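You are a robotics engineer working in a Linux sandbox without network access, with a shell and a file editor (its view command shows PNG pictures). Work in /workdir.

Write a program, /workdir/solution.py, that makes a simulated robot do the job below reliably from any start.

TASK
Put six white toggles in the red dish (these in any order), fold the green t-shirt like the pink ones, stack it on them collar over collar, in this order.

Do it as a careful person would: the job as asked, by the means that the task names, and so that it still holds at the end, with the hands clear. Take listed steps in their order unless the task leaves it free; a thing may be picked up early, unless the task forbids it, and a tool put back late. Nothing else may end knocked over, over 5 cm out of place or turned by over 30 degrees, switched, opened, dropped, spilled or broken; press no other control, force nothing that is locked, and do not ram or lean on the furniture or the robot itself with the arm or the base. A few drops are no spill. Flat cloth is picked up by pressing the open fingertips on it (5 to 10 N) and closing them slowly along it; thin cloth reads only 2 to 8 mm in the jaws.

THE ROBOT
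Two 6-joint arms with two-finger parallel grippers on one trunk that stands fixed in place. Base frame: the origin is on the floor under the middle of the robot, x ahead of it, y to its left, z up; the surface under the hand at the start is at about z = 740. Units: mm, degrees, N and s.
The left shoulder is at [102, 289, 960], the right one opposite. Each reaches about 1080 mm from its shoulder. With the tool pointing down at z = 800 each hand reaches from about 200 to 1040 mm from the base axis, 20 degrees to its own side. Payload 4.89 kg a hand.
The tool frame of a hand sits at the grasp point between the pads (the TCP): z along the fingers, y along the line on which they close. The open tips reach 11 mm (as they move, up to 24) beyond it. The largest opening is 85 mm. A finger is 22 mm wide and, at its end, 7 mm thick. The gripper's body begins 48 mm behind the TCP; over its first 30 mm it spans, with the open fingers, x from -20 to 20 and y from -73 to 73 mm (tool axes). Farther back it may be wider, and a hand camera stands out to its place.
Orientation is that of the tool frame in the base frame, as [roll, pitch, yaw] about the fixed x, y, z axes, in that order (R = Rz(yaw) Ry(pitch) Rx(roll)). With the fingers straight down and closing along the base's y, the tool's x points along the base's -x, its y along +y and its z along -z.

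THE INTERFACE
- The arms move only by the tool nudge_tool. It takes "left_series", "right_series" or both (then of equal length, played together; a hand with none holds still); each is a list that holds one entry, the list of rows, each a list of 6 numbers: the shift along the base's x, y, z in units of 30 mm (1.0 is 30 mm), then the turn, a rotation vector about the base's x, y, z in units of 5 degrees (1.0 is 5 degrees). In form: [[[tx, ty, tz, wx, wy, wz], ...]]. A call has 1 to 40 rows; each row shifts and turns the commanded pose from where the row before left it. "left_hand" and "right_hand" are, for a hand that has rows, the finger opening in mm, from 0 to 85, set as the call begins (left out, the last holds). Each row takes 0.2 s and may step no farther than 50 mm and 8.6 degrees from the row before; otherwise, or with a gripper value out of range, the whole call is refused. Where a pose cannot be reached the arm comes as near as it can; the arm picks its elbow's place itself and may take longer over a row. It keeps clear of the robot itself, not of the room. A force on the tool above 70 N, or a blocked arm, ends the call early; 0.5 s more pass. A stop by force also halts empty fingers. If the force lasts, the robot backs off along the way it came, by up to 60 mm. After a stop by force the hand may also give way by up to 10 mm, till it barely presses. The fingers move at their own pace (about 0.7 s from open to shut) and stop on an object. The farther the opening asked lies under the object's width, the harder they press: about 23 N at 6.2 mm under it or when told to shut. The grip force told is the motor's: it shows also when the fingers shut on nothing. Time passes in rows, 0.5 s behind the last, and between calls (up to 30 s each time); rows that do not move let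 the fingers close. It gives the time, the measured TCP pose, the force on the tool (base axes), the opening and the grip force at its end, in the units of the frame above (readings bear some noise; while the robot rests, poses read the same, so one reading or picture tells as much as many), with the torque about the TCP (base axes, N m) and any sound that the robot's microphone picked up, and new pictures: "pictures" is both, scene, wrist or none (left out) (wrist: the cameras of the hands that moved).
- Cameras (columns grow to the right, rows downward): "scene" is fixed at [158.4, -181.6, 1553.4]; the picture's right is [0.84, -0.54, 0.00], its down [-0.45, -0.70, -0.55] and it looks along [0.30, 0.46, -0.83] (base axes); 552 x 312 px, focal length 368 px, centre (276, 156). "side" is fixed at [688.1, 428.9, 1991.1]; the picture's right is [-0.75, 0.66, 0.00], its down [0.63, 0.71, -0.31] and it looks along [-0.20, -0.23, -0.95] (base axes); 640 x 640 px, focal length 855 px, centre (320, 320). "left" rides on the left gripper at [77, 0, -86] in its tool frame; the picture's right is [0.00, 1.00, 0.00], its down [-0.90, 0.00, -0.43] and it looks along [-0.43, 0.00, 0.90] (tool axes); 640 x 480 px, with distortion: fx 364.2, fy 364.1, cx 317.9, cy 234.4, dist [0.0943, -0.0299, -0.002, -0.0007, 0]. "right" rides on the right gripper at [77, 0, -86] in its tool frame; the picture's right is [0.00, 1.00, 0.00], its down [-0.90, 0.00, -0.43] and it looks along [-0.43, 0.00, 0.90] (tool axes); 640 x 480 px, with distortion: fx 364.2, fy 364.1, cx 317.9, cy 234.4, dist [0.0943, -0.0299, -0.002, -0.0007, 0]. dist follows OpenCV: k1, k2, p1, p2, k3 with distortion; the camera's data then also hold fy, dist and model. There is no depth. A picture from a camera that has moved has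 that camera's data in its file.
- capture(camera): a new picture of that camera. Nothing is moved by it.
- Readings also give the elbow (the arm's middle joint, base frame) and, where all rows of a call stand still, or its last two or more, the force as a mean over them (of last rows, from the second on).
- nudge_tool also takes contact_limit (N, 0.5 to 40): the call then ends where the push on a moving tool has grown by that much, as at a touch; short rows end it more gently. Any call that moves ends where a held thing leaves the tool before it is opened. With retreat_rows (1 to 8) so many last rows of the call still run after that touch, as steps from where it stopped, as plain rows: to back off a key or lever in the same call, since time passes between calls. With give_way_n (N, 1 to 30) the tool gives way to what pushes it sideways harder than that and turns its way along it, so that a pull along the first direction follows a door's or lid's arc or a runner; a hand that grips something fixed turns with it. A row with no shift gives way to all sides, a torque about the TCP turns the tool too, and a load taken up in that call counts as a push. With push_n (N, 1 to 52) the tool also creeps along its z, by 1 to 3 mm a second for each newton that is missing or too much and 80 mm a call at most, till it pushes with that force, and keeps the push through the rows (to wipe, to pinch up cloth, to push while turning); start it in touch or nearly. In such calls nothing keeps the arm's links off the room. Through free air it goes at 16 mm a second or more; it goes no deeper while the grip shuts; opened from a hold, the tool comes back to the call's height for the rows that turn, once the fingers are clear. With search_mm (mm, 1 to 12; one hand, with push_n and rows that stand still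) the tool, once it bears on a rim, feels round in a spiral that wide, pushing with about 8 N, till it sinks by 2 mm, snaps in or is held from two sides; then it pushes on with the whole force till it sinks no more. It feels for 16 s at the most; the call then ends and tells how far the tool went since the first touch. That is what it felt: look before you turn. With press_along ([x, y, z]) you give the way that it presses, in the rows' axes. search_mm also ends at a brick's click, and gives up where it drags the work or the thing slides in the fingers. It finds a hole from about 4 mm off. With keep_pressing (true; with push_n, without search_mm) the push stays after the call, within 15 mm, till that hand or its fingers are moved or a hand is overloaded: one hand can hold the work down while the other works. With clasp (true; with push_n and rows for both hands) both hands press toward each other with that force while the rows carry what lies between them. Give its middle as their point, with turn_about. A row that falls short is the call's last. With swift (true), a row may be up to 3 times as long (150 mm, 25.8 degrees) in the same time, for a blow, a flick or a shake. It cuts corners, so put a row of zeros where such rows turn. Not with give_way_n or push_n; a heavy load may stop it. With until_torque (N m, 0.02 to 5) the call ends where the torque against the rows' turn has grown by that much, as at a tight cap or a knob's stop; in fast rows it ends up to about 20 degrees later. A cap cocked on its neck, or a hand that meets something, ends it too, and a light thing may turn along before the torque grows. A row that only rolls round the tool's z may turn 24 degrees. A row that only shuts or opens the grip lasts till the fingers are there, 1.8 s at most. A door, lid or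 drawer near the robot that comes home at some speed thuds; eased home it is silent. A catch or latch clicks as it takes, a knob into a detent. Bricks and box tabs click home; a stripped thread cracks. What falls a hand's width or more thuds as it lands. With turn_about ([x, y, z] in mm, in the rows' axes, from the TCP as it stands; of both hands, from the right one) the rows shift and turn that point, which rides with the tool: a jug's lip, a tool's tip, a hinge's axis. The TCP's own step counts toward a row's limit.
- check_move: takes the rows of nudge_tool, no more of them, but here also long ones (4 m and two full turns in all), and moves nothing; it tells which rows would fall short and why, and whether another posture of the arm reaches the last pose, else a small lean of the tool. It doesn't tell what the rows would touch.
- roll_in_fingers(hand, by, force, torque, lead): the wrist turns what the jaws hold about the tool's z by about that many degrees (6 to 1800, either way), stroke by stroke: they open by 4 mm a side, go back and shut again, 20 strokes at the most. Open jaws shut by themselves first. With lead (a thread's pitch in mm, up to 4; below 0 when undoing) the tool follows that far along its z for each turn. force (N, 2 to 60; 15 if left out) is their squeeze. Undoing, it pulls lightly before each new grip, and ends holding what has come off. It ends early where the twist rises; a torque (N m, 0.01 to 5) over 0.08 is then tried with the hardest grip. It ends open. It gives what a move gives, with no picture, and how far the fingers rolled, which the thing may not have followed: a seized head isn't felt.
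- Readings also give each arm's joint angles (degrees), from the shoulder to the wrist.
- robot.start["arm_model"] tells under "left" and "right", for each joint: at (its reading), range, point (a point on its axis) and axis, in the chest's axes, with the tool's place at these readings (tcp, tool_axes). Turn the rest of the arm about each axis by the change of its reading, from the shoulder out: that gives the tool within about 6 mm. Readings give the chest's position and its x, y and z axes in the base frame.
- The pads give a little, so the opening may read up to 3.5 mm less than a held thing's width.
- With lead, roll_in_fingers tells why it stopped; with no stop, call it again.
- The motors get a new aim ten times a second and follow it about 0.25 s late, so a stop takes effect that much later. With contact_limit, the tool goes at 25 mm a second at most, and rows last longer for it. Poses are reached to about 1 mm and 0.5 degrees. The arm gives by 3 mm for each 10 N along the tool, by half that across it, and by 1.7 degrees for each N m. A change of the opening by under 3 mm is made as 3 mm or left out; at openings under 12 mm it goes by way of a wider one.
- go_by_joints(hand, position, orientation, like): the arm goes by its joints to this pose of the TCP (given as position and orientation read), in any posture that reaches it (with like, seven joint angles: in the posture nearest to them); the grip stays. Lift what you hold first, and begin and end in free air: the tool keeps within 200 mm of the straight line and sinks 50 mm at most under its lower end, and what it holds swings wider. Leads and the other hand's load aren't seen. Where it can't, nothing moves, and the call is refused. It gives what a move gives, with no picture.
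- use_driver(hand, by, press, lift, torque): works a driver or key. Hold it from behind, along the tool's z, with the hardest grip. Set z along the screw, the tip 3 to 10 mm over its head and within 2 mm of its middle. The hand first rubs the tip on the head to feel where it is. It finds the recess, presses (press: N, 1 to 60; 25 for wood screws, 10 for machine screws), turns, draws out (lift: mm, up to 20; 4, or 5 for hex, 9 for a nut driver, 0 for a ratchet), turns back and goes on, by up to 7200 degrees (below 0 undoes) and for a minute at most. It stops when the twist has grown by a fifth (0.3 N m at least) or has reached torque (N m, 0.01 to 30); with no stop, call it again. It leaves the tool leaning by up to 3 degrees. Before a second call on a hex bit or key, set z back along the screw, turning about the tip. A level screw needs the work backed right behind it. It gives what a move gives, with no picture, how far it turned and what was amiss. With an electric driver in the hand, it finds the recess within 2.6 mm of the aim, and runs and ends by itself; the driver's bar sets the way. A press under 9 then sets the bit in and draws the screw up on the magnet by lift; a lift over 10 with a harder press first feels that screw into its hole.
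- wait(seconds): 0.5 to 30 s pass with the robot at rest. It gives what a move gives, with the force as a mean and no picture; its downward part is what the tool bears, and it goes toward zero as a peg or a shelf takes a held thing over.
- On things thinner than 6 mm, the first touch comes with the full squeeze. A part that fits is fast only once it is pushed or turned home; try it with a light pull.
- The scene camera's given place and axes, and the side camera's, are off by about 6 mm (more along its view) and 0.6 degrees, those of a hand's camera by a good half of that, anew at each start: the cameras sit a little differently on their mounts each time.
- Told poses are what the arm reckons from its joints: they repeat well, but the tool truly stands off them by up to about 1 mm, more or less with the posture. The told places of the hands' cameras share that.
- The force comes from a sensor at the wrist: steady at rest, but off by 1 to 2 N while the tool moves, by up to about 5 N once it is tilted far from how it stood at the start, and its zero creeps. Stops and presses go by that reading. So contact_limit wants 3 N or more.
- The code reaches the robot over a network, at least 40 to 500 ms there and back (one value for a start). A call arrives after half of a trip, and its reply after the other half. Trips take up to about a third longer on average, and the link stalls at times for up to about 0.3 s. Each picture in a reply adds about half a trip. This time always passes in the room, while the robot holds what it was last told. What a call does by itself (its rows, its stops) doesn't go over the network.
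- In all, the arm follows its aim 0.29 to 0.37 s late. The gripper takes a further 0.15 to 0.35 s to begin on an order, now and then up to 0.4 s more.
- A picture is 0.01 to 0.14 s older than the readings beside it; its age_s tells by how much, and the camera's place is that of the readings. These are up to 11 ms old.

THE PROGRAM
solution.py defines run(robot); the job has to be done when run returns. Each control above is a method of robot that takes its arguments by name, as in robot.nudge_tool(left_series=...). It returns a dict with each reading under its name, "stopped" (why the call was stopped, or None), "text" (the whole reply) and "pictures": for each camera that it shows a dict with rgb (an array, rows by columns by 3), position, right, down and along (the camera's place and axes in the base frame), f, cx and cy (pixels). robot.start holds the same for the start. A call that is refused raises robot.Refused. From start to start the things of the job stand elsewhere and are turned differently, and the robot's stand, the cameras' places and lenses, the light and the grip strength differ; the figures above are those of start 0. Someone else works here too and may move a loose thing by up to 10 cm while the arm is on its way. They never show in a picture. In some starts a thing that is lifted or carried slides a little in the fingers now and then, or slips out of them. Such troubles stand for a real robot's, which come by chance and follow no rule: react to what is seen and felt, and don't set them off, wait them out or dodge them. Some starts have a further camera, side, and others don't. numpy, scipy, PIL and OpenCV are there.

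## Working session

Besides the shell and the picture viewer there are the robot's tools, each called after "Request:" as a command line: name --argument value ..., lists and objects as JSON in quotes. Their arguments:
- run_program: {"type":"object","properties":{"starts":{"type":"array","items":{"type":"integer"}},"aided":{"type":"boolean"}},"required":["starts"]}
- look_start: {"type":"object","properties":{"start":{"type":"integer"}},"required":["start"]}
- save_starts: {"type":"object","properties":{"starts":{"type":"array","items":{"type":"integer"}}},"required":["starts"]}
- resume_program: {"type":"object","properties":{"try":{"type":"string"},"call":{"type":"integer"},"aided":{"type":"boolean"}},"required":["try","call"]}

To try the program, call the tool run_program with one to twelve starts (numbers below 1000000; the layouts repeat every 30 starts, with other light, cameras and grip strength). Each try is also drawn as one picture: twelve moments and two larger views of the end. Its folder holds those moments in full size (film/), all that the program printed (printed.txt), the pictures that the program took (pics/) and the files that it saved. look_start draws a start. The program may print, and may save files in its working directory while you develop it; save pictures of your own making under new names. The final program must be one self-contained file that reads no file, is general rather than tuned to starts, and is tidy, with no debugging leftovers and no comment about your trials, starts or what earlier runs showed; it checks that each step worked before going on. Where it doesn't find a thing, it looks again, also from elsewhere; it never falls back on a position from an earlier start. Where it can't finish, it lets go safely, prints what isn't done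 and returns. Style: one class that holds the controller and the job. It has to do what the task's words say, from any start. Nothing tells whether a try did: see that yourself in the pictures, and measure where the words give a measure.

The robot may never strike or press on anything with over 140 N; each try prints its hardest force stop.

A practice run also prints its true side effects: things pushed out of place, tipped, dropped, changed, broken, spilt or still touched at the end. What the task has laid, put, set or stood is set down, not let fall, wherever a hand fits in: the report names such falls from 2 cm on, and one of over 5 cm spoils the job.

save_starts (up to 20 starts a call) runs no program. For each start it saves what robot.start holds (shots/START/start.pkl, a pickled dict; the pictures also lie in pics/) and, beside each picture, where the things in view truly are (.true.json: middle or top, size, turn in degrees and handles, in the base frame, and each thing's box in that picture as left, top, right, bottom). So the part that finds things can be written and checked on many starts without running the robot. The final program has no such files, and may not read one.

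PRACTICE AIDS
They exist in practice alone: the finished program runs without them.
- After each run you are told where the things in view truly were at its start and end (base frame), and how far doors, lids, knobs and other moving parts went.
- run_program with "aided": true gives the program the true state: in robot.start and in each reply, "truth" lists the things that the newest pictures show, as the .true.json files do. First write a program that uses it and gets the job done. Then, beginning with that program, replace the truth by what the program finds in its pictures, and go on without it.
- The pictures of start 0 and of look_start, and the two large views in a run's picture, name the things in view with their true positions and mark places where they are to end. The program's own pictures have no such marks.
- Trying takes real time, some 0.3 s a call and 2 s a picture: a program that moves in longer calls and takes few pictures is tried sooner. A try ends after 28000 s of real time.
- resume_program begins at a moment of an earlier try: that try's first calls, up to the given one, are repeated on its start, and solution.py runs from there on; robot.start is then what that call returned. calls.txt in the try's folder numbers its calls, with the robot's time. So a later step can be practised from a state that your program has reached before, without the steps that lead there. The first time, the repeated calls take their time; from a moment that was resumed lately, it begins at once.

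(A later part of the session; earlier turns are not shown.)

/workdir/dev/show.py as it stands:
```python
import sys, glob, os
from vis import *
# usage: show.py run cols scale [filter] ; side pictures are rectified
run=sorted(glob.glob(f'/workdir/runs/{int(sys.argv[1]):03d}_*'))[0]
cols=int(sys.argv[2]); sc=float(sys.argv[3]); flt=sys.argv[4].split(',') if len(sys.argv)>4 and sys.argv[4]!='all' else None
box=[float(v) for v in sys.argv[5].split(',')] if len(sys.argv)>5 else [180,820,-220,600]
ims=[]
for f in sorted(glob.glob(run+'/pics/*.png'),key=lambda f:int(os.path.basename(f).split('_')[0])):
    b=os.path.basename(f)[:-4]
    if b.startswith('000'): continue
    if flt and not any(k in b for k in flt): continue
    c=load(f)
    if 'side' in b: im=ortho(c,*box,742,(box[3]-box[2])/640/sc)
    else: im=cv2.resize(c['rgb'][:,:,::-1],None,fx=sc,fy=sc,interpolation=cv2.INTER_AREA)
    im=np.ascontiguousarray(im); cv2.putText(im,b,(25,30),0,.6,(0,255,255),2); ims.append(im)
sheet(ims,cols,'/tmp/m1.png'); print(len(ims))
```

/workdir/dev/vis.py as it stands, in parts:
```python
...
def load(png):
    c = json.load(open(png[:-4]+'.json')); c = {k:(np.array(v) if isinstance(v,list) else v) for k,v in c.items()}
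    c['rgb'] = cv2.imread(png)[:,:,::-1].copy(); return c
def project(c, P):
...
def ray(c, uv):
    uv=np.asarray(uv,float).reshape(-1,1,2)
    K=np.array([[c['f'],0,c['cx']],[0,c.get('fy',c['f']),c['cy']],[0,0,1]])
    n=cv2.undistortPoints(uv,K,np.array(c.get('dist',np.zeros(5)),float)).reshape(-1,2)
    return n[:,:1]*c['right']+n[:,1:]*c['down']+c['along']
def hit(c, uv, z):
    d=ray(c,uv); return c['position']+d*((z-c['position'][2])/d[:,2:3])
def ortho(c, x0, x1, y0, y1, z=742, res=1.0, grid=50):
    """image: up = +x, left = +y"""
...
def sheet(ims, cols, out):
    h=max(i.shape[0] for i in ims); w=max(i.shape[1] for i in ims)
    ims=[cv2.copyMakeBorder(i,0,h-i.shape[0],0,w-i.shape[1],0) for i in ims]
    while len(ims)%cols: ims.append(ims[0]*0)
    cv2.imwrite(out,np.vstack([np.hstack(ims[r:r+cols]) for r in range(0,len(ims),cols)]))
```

```bash
cd /workdir/dev; cat ../runs/009_start0/log.txt | cut -c1-230 | tail -22; python3 show.py 9 4 0.7
```

```text
[] t=176.8 right p=[620.7, -101.2, 900.4] o=[179.9, -34.9, 90.1] F=[-0.7, -1.5, 1.0] w=85.1 g=0.1 stop=None
[] t=179.4 left p=[504.5, 108.8, 785.3] o=[-180.0, -0.2, -134.8] F=[0.5, -0.9, 0.1] w=80.3 g=0.1 stop=None
[] t=182.0 left p=[505.0, 108.4, 764.8] o=[-180.0, -0.1, -134.8] F=[0.6, -0.3, 2.5] w=80.7 g=0.8 stop=stopped in row 10 (left hand): the force on the tool changed by as much as was asked; the 
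[grip] t=183.4 left p=[505.0, 108.5, 764.2] o=[-180.0, -0.1, -134.8] F=[0.8, -0.4, 3.2] w=80.7 g=1.5 stop=None
[] t=187.9 left p=[505.4, 108.7, 764.2] o=[179.8, 0.0, 135.0] F=[0.0, -0.4, 2.6] w=80.7 g=0.9 stop=None
[] t=190.6 left p=[464.1, 108.2, 963.3] o=[-179.6, 0.2, 179.6] F=[0.5, -1.8, -0.5] w=80.3 g=0.0 stop=None
{'centre': [506.0, 115.0, 753.0], 'corners': [[586.0, 17.0, 750.0], [581.0, 204.0, 748.0], [422.0, 192.0, 750.0], [436.0, 11.0, 750.0]], 'top_z': 779.0, 'own_corners': [[490.0, 23.0, 746.0], [523.0, 42.0, 750.0], [462.0, 102.0, 75
edge [501.5 198. ] 4.316027519865628
[] t=192.9 left p=[502.8, 184.4, 780.5] o=[179.8, -0.1, -175.5] F=[1.7, -0.7, 0.6] w=56.3 g=0.1 stop=None
[] t=194.9 left p=[502.9, 184.3, 767.6] o=[-180.0, -0.1, -175.5] F=[-0.1, 0.2, 3.5] w=56.3 g=0.5 stop=stopped in row 7 (left hand): the force on the tool changed by as much as was asked; the c
[grip] t=196.3 left p=[503.2, 183.9, 766.3] o=[-179.9, -0.1, -175.6] F=[-0.8, -0.6, 6.8] w=57.2 g=1.2 stop=None
[grip] t=199.7 left p=[503.8, 184.2, 770.8] o=[179.9, 0.0, -175.5] F=[0.0, -0.5, 7.6] w=7.3 g=18.0 stop=None
[] t=204.5 left p=[376.8, 320.3, 846.4] o=[179.9, -0.1, -179.9] F=[0.9, -0.5, -1.3] w=6.8 g=17.5 stop=None
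[] t=210.1 left p=[378.0, 547.6, 840.0] o=[145.0, -0.1, 180.0] F=[-0.3, 1.2, 2.2] w=6.4 g=16.6 stop=None
[] t=213.0 left p=[299.2, 514.6, 831.0] o=[161.0, 6.9, -130.6] F=[-0.2, 0.7, 0.8] w=5.5 g=15.2 stop=None
[] t=216.0 left p=[270.3, 431.1, 821.7] o=[160.2, 2.8, -82.4] F=[-0.2, -1.0, 0.1] w=5.3 g=13.9 stop=None
[] t=217.7 left p=[270.5, 431.8, 815.1] o=[160.1, 2.8, -82.4] F=[-0.8, -1.7, 3.1] w=5.3 g=14.0 stop=stopped in row 5 (left hand): the force on the tool changed by as much as was asked; the c
[grip] t=219.2 left p=[270.7, 431.8, 815.8] o=[160.2, 2.8, -82.4] F=[0.0, -1.2, 3.8] w=30.8 g=0.0 stop=None
[] t=223.9 left p=[399.3, 330.0, 999.8] o=[-180.0, 0.1, 179.9] F=[0.5, -0.7, -0.1] w=29.9 g=0.1 stop=None
[grip] t=225.5 left p=[399.2, 330.1, 999.7] o=[-180.0, 0.0, 179.8] F=[0.8, -1.2, -0.2] w=85.1 g=0.0 stop=None
{'centre': [314.0, 445.0, 792.0], 'corners': [[422.0, 387.0, 789.0], [402.0, 537.0, 790.0], [220.0, 503.0, 777.0], [250.0, 354.0, 788.0]], 'top_z': 818.0, 'own_corners': [[409.0, 436.0, 786.0], [385.0, 471.0, 789.0], [332.0, 404.0
15
```

View /tmp/m1.png

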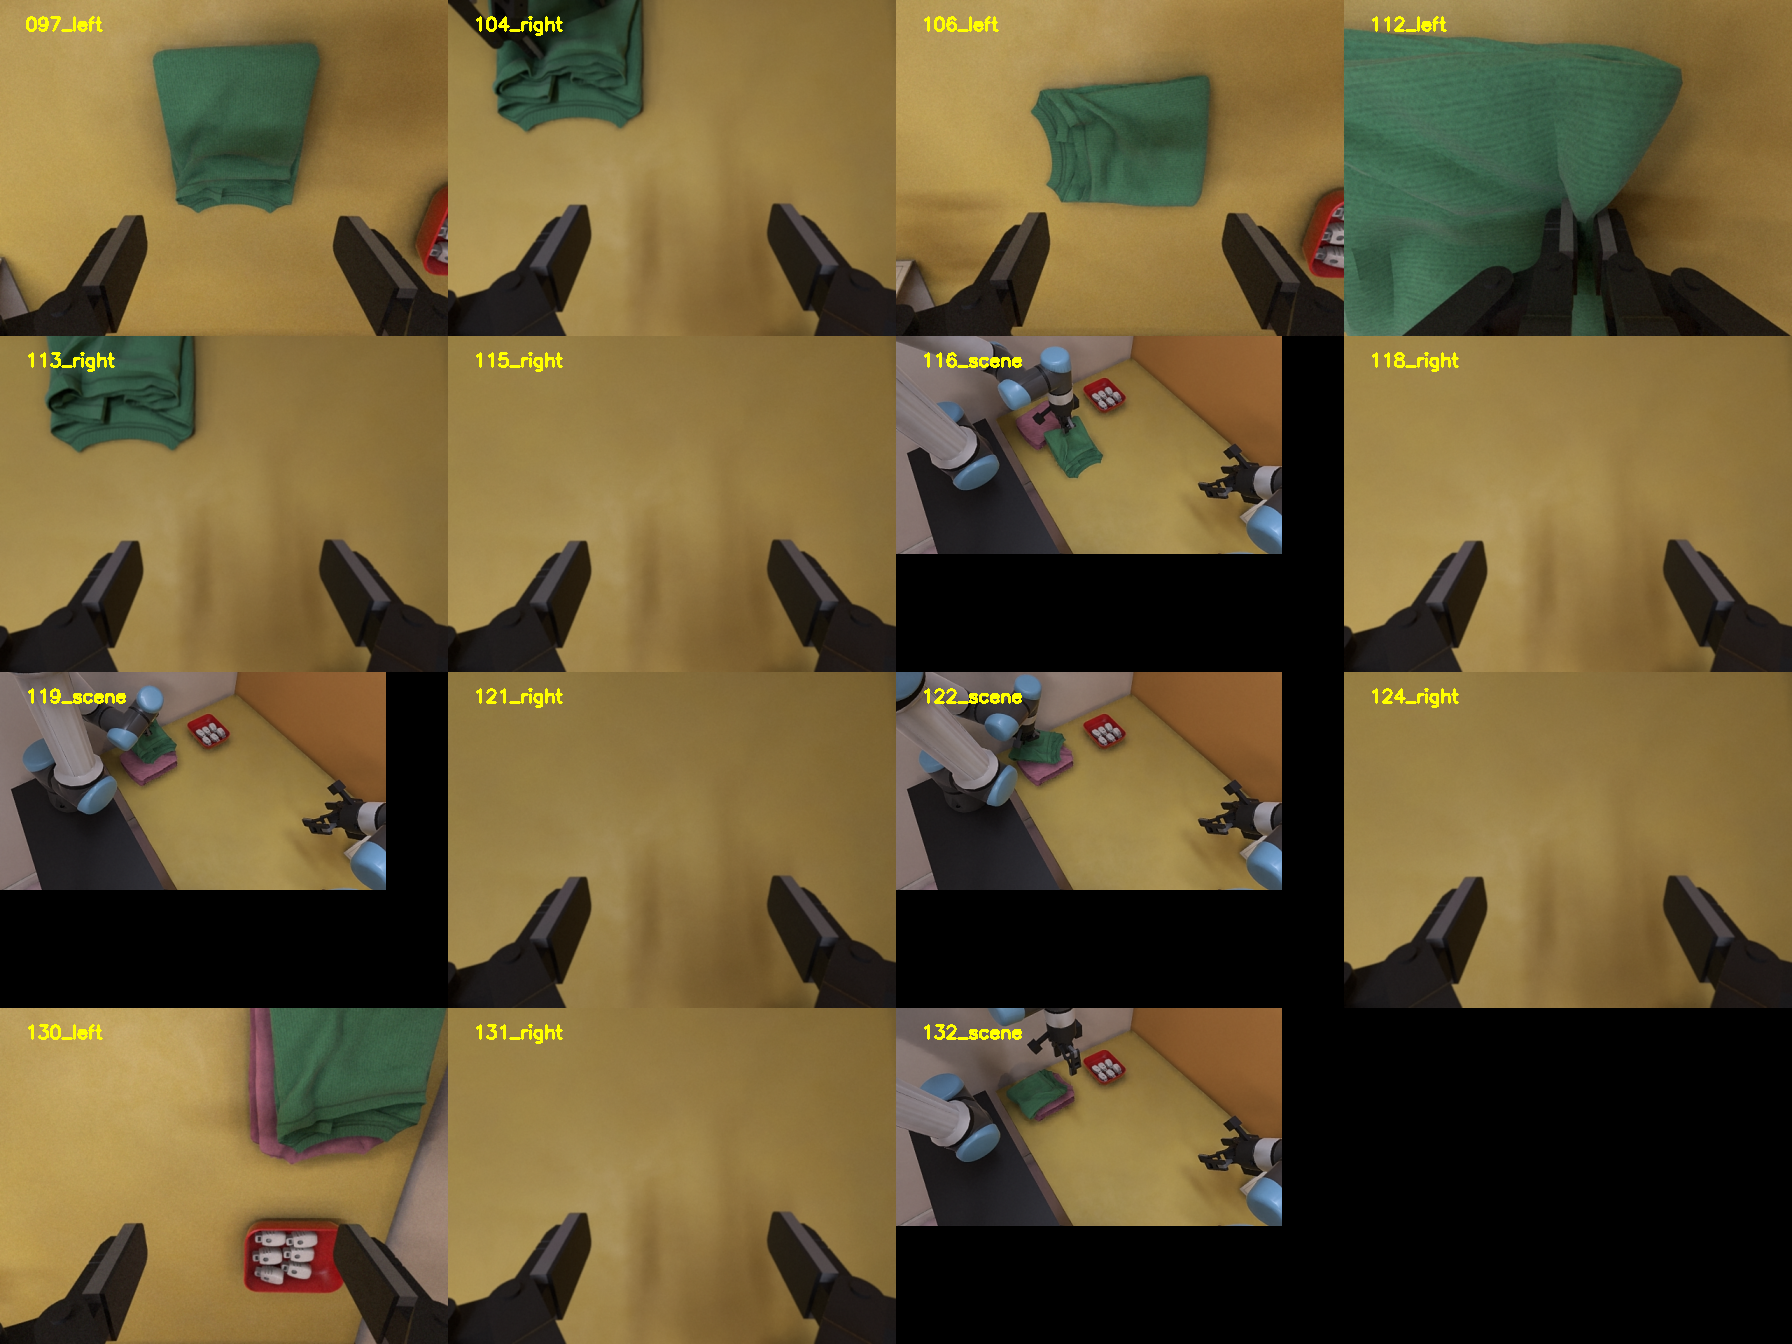

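```bash
cd /workdir/dev; cat > colstat.py <<'EOF'
from vis import *
import collections
acc=collections.defaultdict(list)
for i in range(20):
    th={}
    for f in glob.glob(f'../shots/{i}/pics/*.true.json'):
        for t in json.load(open(f))['things']: th[(t['name'],tuple(t['centre']))]=t
    sh=[t for t in th.values() if 'green' in t['name']][0]['centre']
    pts=[(t['name'],np.array(t['centre'])+(0,0,10 if 'pink' in t['name'] else 9 if 'togg' in t['name'] else 0)) for t in th.values() if t['name'] in('white toggle','red dish') or ('pink' in t['name'] and t['centre'][2]>760)]
    pts+=[('green',np.array(sh)+(a,b,0)) for a,b in((100,190),(100,-190),(130,0),(-150,0))]+[('table',np.array(sh)+(a,b,0)) for a,b in((-50,200),(250,-50),(-50,-200),(-225,0),(100,450))]+[('wall',np.array(sh)+(a,490,60)) for a in(0,100,200,300)]+[('card',np.array(sh)+(-90,-330,0))]
    for cam in('left','right'):
        c=load(f'../shots/{i}/pics/000_{cam}.png'); hsv=cv2.cvtColor(cv2.GaussianBlur(c['rgb'],(0,0),1),cv2.COLOR_RGB2HSV_FULL)
        for n,p in pts:
            uv=project(c,p)
            if not(5<uv[0]<635 and 5<uv[1]<280): continue
            u,v=uv.astype(int); h=hsv[v-3:v+4,u-3:u+4].reshape(-1,3).astype(float); h[:,0]=(h[:,0]*360/256+90)%360-90
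            acc[n].append(np.median(h,0))
for n,v in acc.items():
    v=np.array(v); print(n,len(v),'H',np.percentile(v[:,0],[0,5,50,95,100]).round(),'S',np.percentile(v[:,1],[0,5,50,95,100]).round(),'V',np.percentile(v[:,2],[0,5,50,95,100]).round())
EOF
python3 colstat.py
python3 - <<'EOF'
import sys; sys.path.insert(0,'/workdir/dev')
from vis import *
c=load('/workdir/shots/14/pics/000_left.png'); a=ortho(c,370,620,320,570,775,0.5)
c=load('/workdir/shots/17/pics/000_left.png'); b=ortho(c,620,870,430,680,775,0.5)
c=load('/workdir/shots/17/pics/000_left.png'); d=ortho(c,620,870,430,680,744,0.5)
sheet([a,b,d],3,'/tmp/m1.png')
EOF
```

```text
red dish 2 H [0. 0. 1. 1. 1.] S [206. 206. 208. 210. 210.] V [154. 154. 158. 161. 161.]
white toggle 119 H [-84. -39.  20.  35. 246.] S [ 3.  6. 20. 40. 52.] V [ 76.  98. 173. 211. 234.]
green 59 H [120. 121. 135. 148. 150.] S [ 82.  86.  96. 105. 109.] V [ 66.  83. 104. 127. 134.]
table 50 H [37. 38. 41. 44. 45.] S [118. 122. 140. 162. 168.] V [112. 124. 159. 207. 221.]
wall 20 H [20. 22. 27. 31. 32.] S [53. 57. 73. 89. 91.] V [117. 124. 143. 167. 178.]
folded pink t-shirt 17 H [-22. -17. -11.  -5.  -3.] S [ 95.  96. 103. 111. 111.] V [ 92. 114. 130. 163. 167.]
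card 14 H [24. 25. 27. 30. 30.] S [ 91.  94. 107. 126. 134.] V [104. 105. 121. 147. 159.]
```

View /tmp/m1.png

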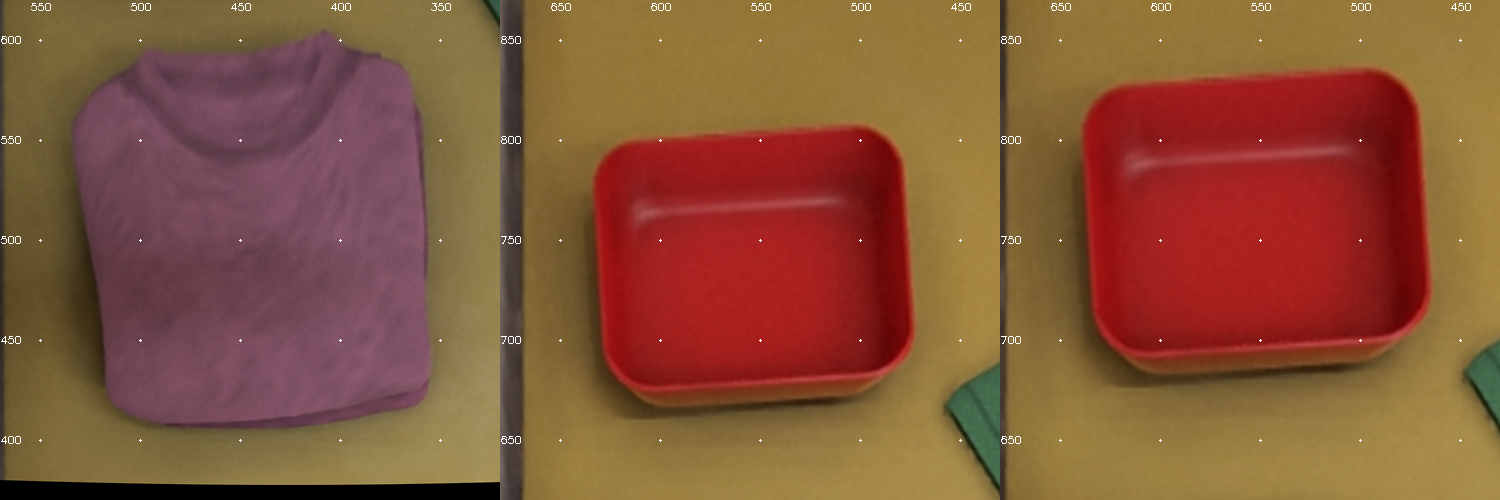

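```bash
cd /workdir/dev; cat > calib.py <<'EOF'
from vis import *
from scipy.spatial.transform import Rotation as Rot
from scipy.optimize import least_squares
def fingers(c):
    rgb=cv2.GaussianBlur(c['rgb'],(0,0),0.8); hsv=cv2.cvtColor(rgb,cv2.COLOR_RGB2HSV_FULL).astype(float)
    chroma=hsv[...,1]*hsv[...,2]/255
    m=((chroma<24)&(hsv[...,2]<115)).astype(np.uint8); m[:255]=0
    m=cv2.morphologyEx(m,cv2.MORPH_OPEN,np.ones((5,5)))
    out=[]
    for sl in (slice(120,300),slice(340,520)):
        mm=np.zeros_like(m); mm[:400,sl]=m[:400,sl]
        n,l,st,_=cv2.connectedComponentsWithStats(mm); k=1+np.argmax(st[1:,4]); v,u=np.nonzero(l==k)
        out.append((u.max() if sl.start<200 else u.min(), v.min()))
    return np.array(out,float)
rows=[]
for i in range(20):
    s=pickle.load(open(f'../shots/{i}/start.pkl','rb'))
    th={}
    for f in glob.glob(f'../shots/{i}/pics/*.true.json'):
        for t in json.load(open(f))['things']: th[(t['name'],tuple(t['centre']))]=t
    sh=[t for t in th.values() if 'green' in t['name']][0]
    for cam in('left','right'):
        c=s['pictures'][cam]; R=Rot.from_euler('xyz',s[cam+'_orientation'],degrees=True).as_matrix(); p=np.array(s[cam+'_position'])
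        f=fingers(c); d=ray(c,f)@R; o=(c['position']-p)@R
        q=o+d*((11-o[2])/d[:,2:3])
        hsv=cv2.cvtColor(cv2.GaussianBlur(c['rgb'],(0,0),0.8),cv2.COLOR_RGB2HSV_FULL); H=hsv[...,0]*(360/256)
        g=((H>85)&(H<175)&(hsv[...,1]>45)).astype(np.uint8); v,u=np.nonzero(cv2.morphologyEx(g,cv2.MORPH_OPEN,np.ones((2,2))))
        P=hit(c,np.c_[u,v],742); k=np.argmax(P[:,1]*(1 if cam=='left' else -1)); e=P[k]-sh['own_corners'][2 if cam=='left' else 3]
        print(i,cam,'cam in tool',o.round(1),'ax',(c['along']@R).round(3),'f',c['f'],'px',f.ravel(),'tip x',q[:,0].round(1),'y mid',q[:,1].mean().round(1),'gap',np.diff(q[:,1]).round(1),'err',e[:2].round(1))
EOF
python3 calib.py
```

```text
0 left cam in tool [ 76.8  -0.4 -87.2] ax [-0.431 -0.     0.902] f 364.2 px [208. 309. 476. 309.] tip x [2.8 2.8] y mid 7.3 gap [87.3] err [-7.4 15.8]
0 right cam in tool [ 76.8  -0.3 -85.6] ax [-0.432 -0.     0.902] f 364.2 px [201. 283. 458. 292.] tip x [13.9 10.4] y mid 3.4 gap [80.2] err [-9.7 -3.4]
1 left cam in tool [ 76.8  -0.7 -87.3] ax [-0.43  -0.001  0.903] f 364.2 px [185. 302. 457. 255.] tip x [ 5.6 23.1] y mid -1.1 gap [85.1] err [-8.3  5.2]
1 right cam in tool [ 76.6  -0.2 -85.7] ax [-0.43  -0.     0.903] f 364.2 px [180. 312. 468. 309.] tip x [2.7 4.2] y mid 1.6 gap [92.4] err [-5.1 -5.9]
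2 left cam in tool [ 77.1   0.4 -87.2] ax [-0.43  -0.001  0.903] f 364.2 px [196. 296. 457. 255.] tip x [ 8.4 23.4] y mid 1.8 gap [81.2] err [-11.4   8.3]
2 right cam in tool [ 77.1   0.1 -85.7] ax [-0.43   0.     0.903] f 364.2 px [187. 310. 453. 309.] tip x [4.1 4.5] y mid 0.8 gap [85.4] err [-3.9 -5.3]
3 left cam in tool [ 76.8  -0.5 -87.1] ax [-0.43   0.     0.903] f 364.2 px [186. 305. 442. 255.] tip x [ 4.7 23.1] y mid -2.9 gap [80.4] err [-8.9  6.5]
3 right cam in tool [ 76.6  -0.3 -85.9] ax [-0.43   0.001  0.903] f 364.2 px [179. 285. 437. 282.] tip x [13.  14.1] y mid -3.3 gap [80.2] err [-12.9 -11. ]
4 left cam in tool [ 76.9   0.5 -87.3] ax [-0.43   0.     0.903] f 364.2 px [197. 291. 435. 255.] tip x [ 9.9 23.1] y mid -0.8 gap [74.2] err [-10.   11.6]
4 right cam in tool [ 77.1   0.2 -86. ] ax [-0.431  0.001  0.902] f 364.2 px [185. 300. 444. 300.] tip x [7.5 7.6] y mid -0.7 gap [82.5] err [-5.9 -5.5]
5 left cam in tool [ 77.3  -0.3 -87.4] ax [-0.429  0.001  0.903] f 364.2 px [178. 295. 438. 255.] tip x [ 9.1 23.6] y mid -4.1 gap [81.2] err [-11.9   2.7]
5 right cam in tool [ 77.2  -0.3 -85.7] ax [-0.43   0.001  0.903] f 364.2 px [185. 304. 448. 303.] tip x [6.6 6.8] y mid -0.6 gap [83.8] err [-7.9 -5.7]
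6 left cam in tool [ 77.5   0.3 -87.4] ax [-0.431 -0.002  0.902] f 364.2 px [180. 300. 452. 255.] tip x [ 6.9 23.5] y mid -1.8 gap [85.2] err [-6.8  5.1]
6 right cam in tool [ 77.5   0.1 -85.7] ax [-0.432 -0.001  0.902] f 364.2 px [195. 303. 459. 301.] tip x [6.8 7.6] y mid 2.7 gap [84.1] err [-6.6 -3.3]
7 left cam in tool [ 76.5   0.7 -87.6] ax [-0.43  -0.     0.903] f 364.2 px [176. 301. 456. 298.] tip x [5.8 6.8] y mid -0.0 gap [90.3] err [-8.1  5. ]
7 right cam in tool [ 76.7   0.7 -85.6] ax [-0.431 -0.     0.902] f 364.2 px [191. 290. 457. 287.] tip x [11.2 12.4] y mid 2.5 gap [83.] err [-10.1  -4.3]
8 left cam in tool [ 76.4  -0.4 -87.6] ax [-0.428 -0.001  0.904] f 364.2 px [185. 294. 444. 275.] tip x [ 8.5 15.5] y mid -2.0 gap [82.] err [-11.7   4.9]
8 right cam in tool [ 76.6  -0.1 -85.6] ax [-0.429 -0.001  0.903] f 364.2 px [205. 301. 444. 301.] tip x [7.2 7.3] y mid 1.8 gap [75.9] err [-6.4 -6. ]
9 left cam in tool [ 77.2   0.  -87.5] ax [-0.431 -0.002  0.903] f 364.2 px [189. 289. 439. 293.] tip x [10.8  9.4] y mid -1.3 gap [79.9] err [-5.7  6.1]
9 right cam in tool [ 77.3  -0.4 -85.7] ax [-0.431 -0.001  0.902] f 364.2 px [188. 311. 458. 309.] tip x [3.6 4.5] y mid 1.1 gap [86.8] err [-7.4 -2.6]
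10 left cam in tool [ 76.9  -0.  -87.3] ax [-0.432  0.001  0.902] f 364.2 px [190. 289. 454. 255.] tip x [10.5 22.9] y mid 0.4 gap [82.] err [-11.7   9. ]
10 right cam in tool [ 76.5  -0.2 -85.9] ax [-0.431 -0.     0.902] f 364.2 px [196. 294. 456. 293.] tip x [9.3 9.7] y mid 2.3 gap [82.] err [-13.5  -2.2]
11 left cam in tool [ 75.8   0.3 -86. ] ax [-0.43  -0.001  0.903] f 364.2 px [192. 296. 433. 255.] tip x [ 8.  22.8] y mid -2.4 gap [74.4] err [-11.6   4.3]
11 right cam in tool [ 77.    0.2 -85.9] ax [-0.43   0.001  0.902] f 364.2 px [199. 296. 447. 296.] tip x [9.1 9.2] y mid 1.9 gap [78.5] err [-6.6 -4.2]
12 left cam in tool [ 77.5   0.2 -87.6] ax [-0.43  -0.002  0.903] f 364.2 px [200. 295. 453. 298.] tip x [9.1 7.8] y mid 2.7 gap [81.5] err [-5.5  8. ]
12 right cam in tool [ 76.9  -0.2 -85.7] ax [-0.429 -0.002  0.903] f 364.2 px [176. 307. 447. 304.] tip x [5.3 6.3] y mid -2.5 gap [86.4] err [-3.9 -9.7]
13 left cam in tool [ 77.5   0.1 -87.6] ax [-0.431  0.002  0.902] f 364.2 px [194. 284. 441. 255.] tip x [13.  23.4] y mid -0.5 gap [76.9] err [-14.4   8.1]
13 right cam in tool [ 77.3   0.  -85.8] ax [-0.43   0.002  0.903] f 364.2 px [199. 290. 454. 290.] tip x [12.  11.9] y mid 2.9 gap [79.9] err [-11.5  -2.1]
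14 left cam in tool [ 76.7  -0.7 -87.4] ax [-0.431  0.     0.903] f 364.2 px [188. 302. 445. 255.] tip x [ 5.4 22.8] y mid -2.3 gap [80.7] err [-5.8  6.9]
14 right cam in tool [ 77.2  -0.5 -85.8] ax [-0.43   0.     0.903] f 364.2 px [191. 285. 437. 283.] tip x [13.6 14.3] y mid -1.7 gap [76.5] err [-13.9  -6.8]
15 left cam in tool [ 76.7   0.4 -87.7] ax [-0.43  -0.002  0.903] f 364.2 px [167. 310. 460. 255.] tip x [ 2.4 22.7] y mid -2.9 gap [92.6] err [-4.8  0.1]
15 right cam in tool [ 76.6   0.5 -85.8] ax [-0.43  -0.002  0.903] f 364.2 px [193. 295. 446. 293.] tip x [9.3 9.9] y mid 0.8 gap [79.8] err [-6.5 -3.9]
16 left cam in tool [ 76.8  -0.4 -87.2] ax [-0.43  -0.     0.903] f 364.2 px [185. 300. 444. 299.] tip x [6.7 6.9] y mid -1.5 gap [83.4] err [-8.6  4.1]
16 right cam in tool [ 76.8  -0.  -85.6] ax [-0.431  0.001  0.902] f 364.2 px [191. 296. 458. 295.] tip x [9.2 9.4] y mid 2.1 gap [84.1] err [-10.9  -3. ]
17 left cam in tool [ 76.8   0.5 -86. ] ax [-0.431 -0.002  0.902] f 364.2 px [188. 294. 436. 293.] tip x [ 9.5 10. ] y mid -1.5 gap [78.3] err [-10.7   6. ]
17 right cam in tool [ 77.4   0.1 -85.7] ax [-0.43  -0.002  0.903] f 364.2 px [189. 286. 466. 283.] tip x [13.4 14.7] y mid 2.8 gap [85.9] err [-11.5  -2.5]
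18 left cam in tool [ 77.4  -0.2 -87.4] ax [-0.43  -0.002  0.903] f 364.2 px [188. 298. 427. 255.] tip x [ 7.8 23.6] y mid -4.7 gap [75.1] err [-8.3  5. ]
18 right cam in tool [ 76.8  -0.3 -86. ] ax [-0.43  -0.001  0.903] f 364.2 px [195. 300. 455. 298.] tip x [7.4 8.2] y mid 1.7 gap [82.6] err [-7.3 -2.1]
19 left cam in tool [ 76.7  -0.5 -87.6] ax [-0.431 -0.001  0.902] f 364.2 px [198. 299. 441. 255.] tip x [ 6.5 22.6] y mid -1.2 gap [76.4] err [-6.9  4.3]
19 right cam in tool [ 76.5   0.1 -85.9] ax [-0.43  -0.001  0.903] f 364.2 px [195. 286. 440. 277.] tip x [12.5 15.6] y mid -0.4 gap [76.1] err [ 228.1 -468.7]
```

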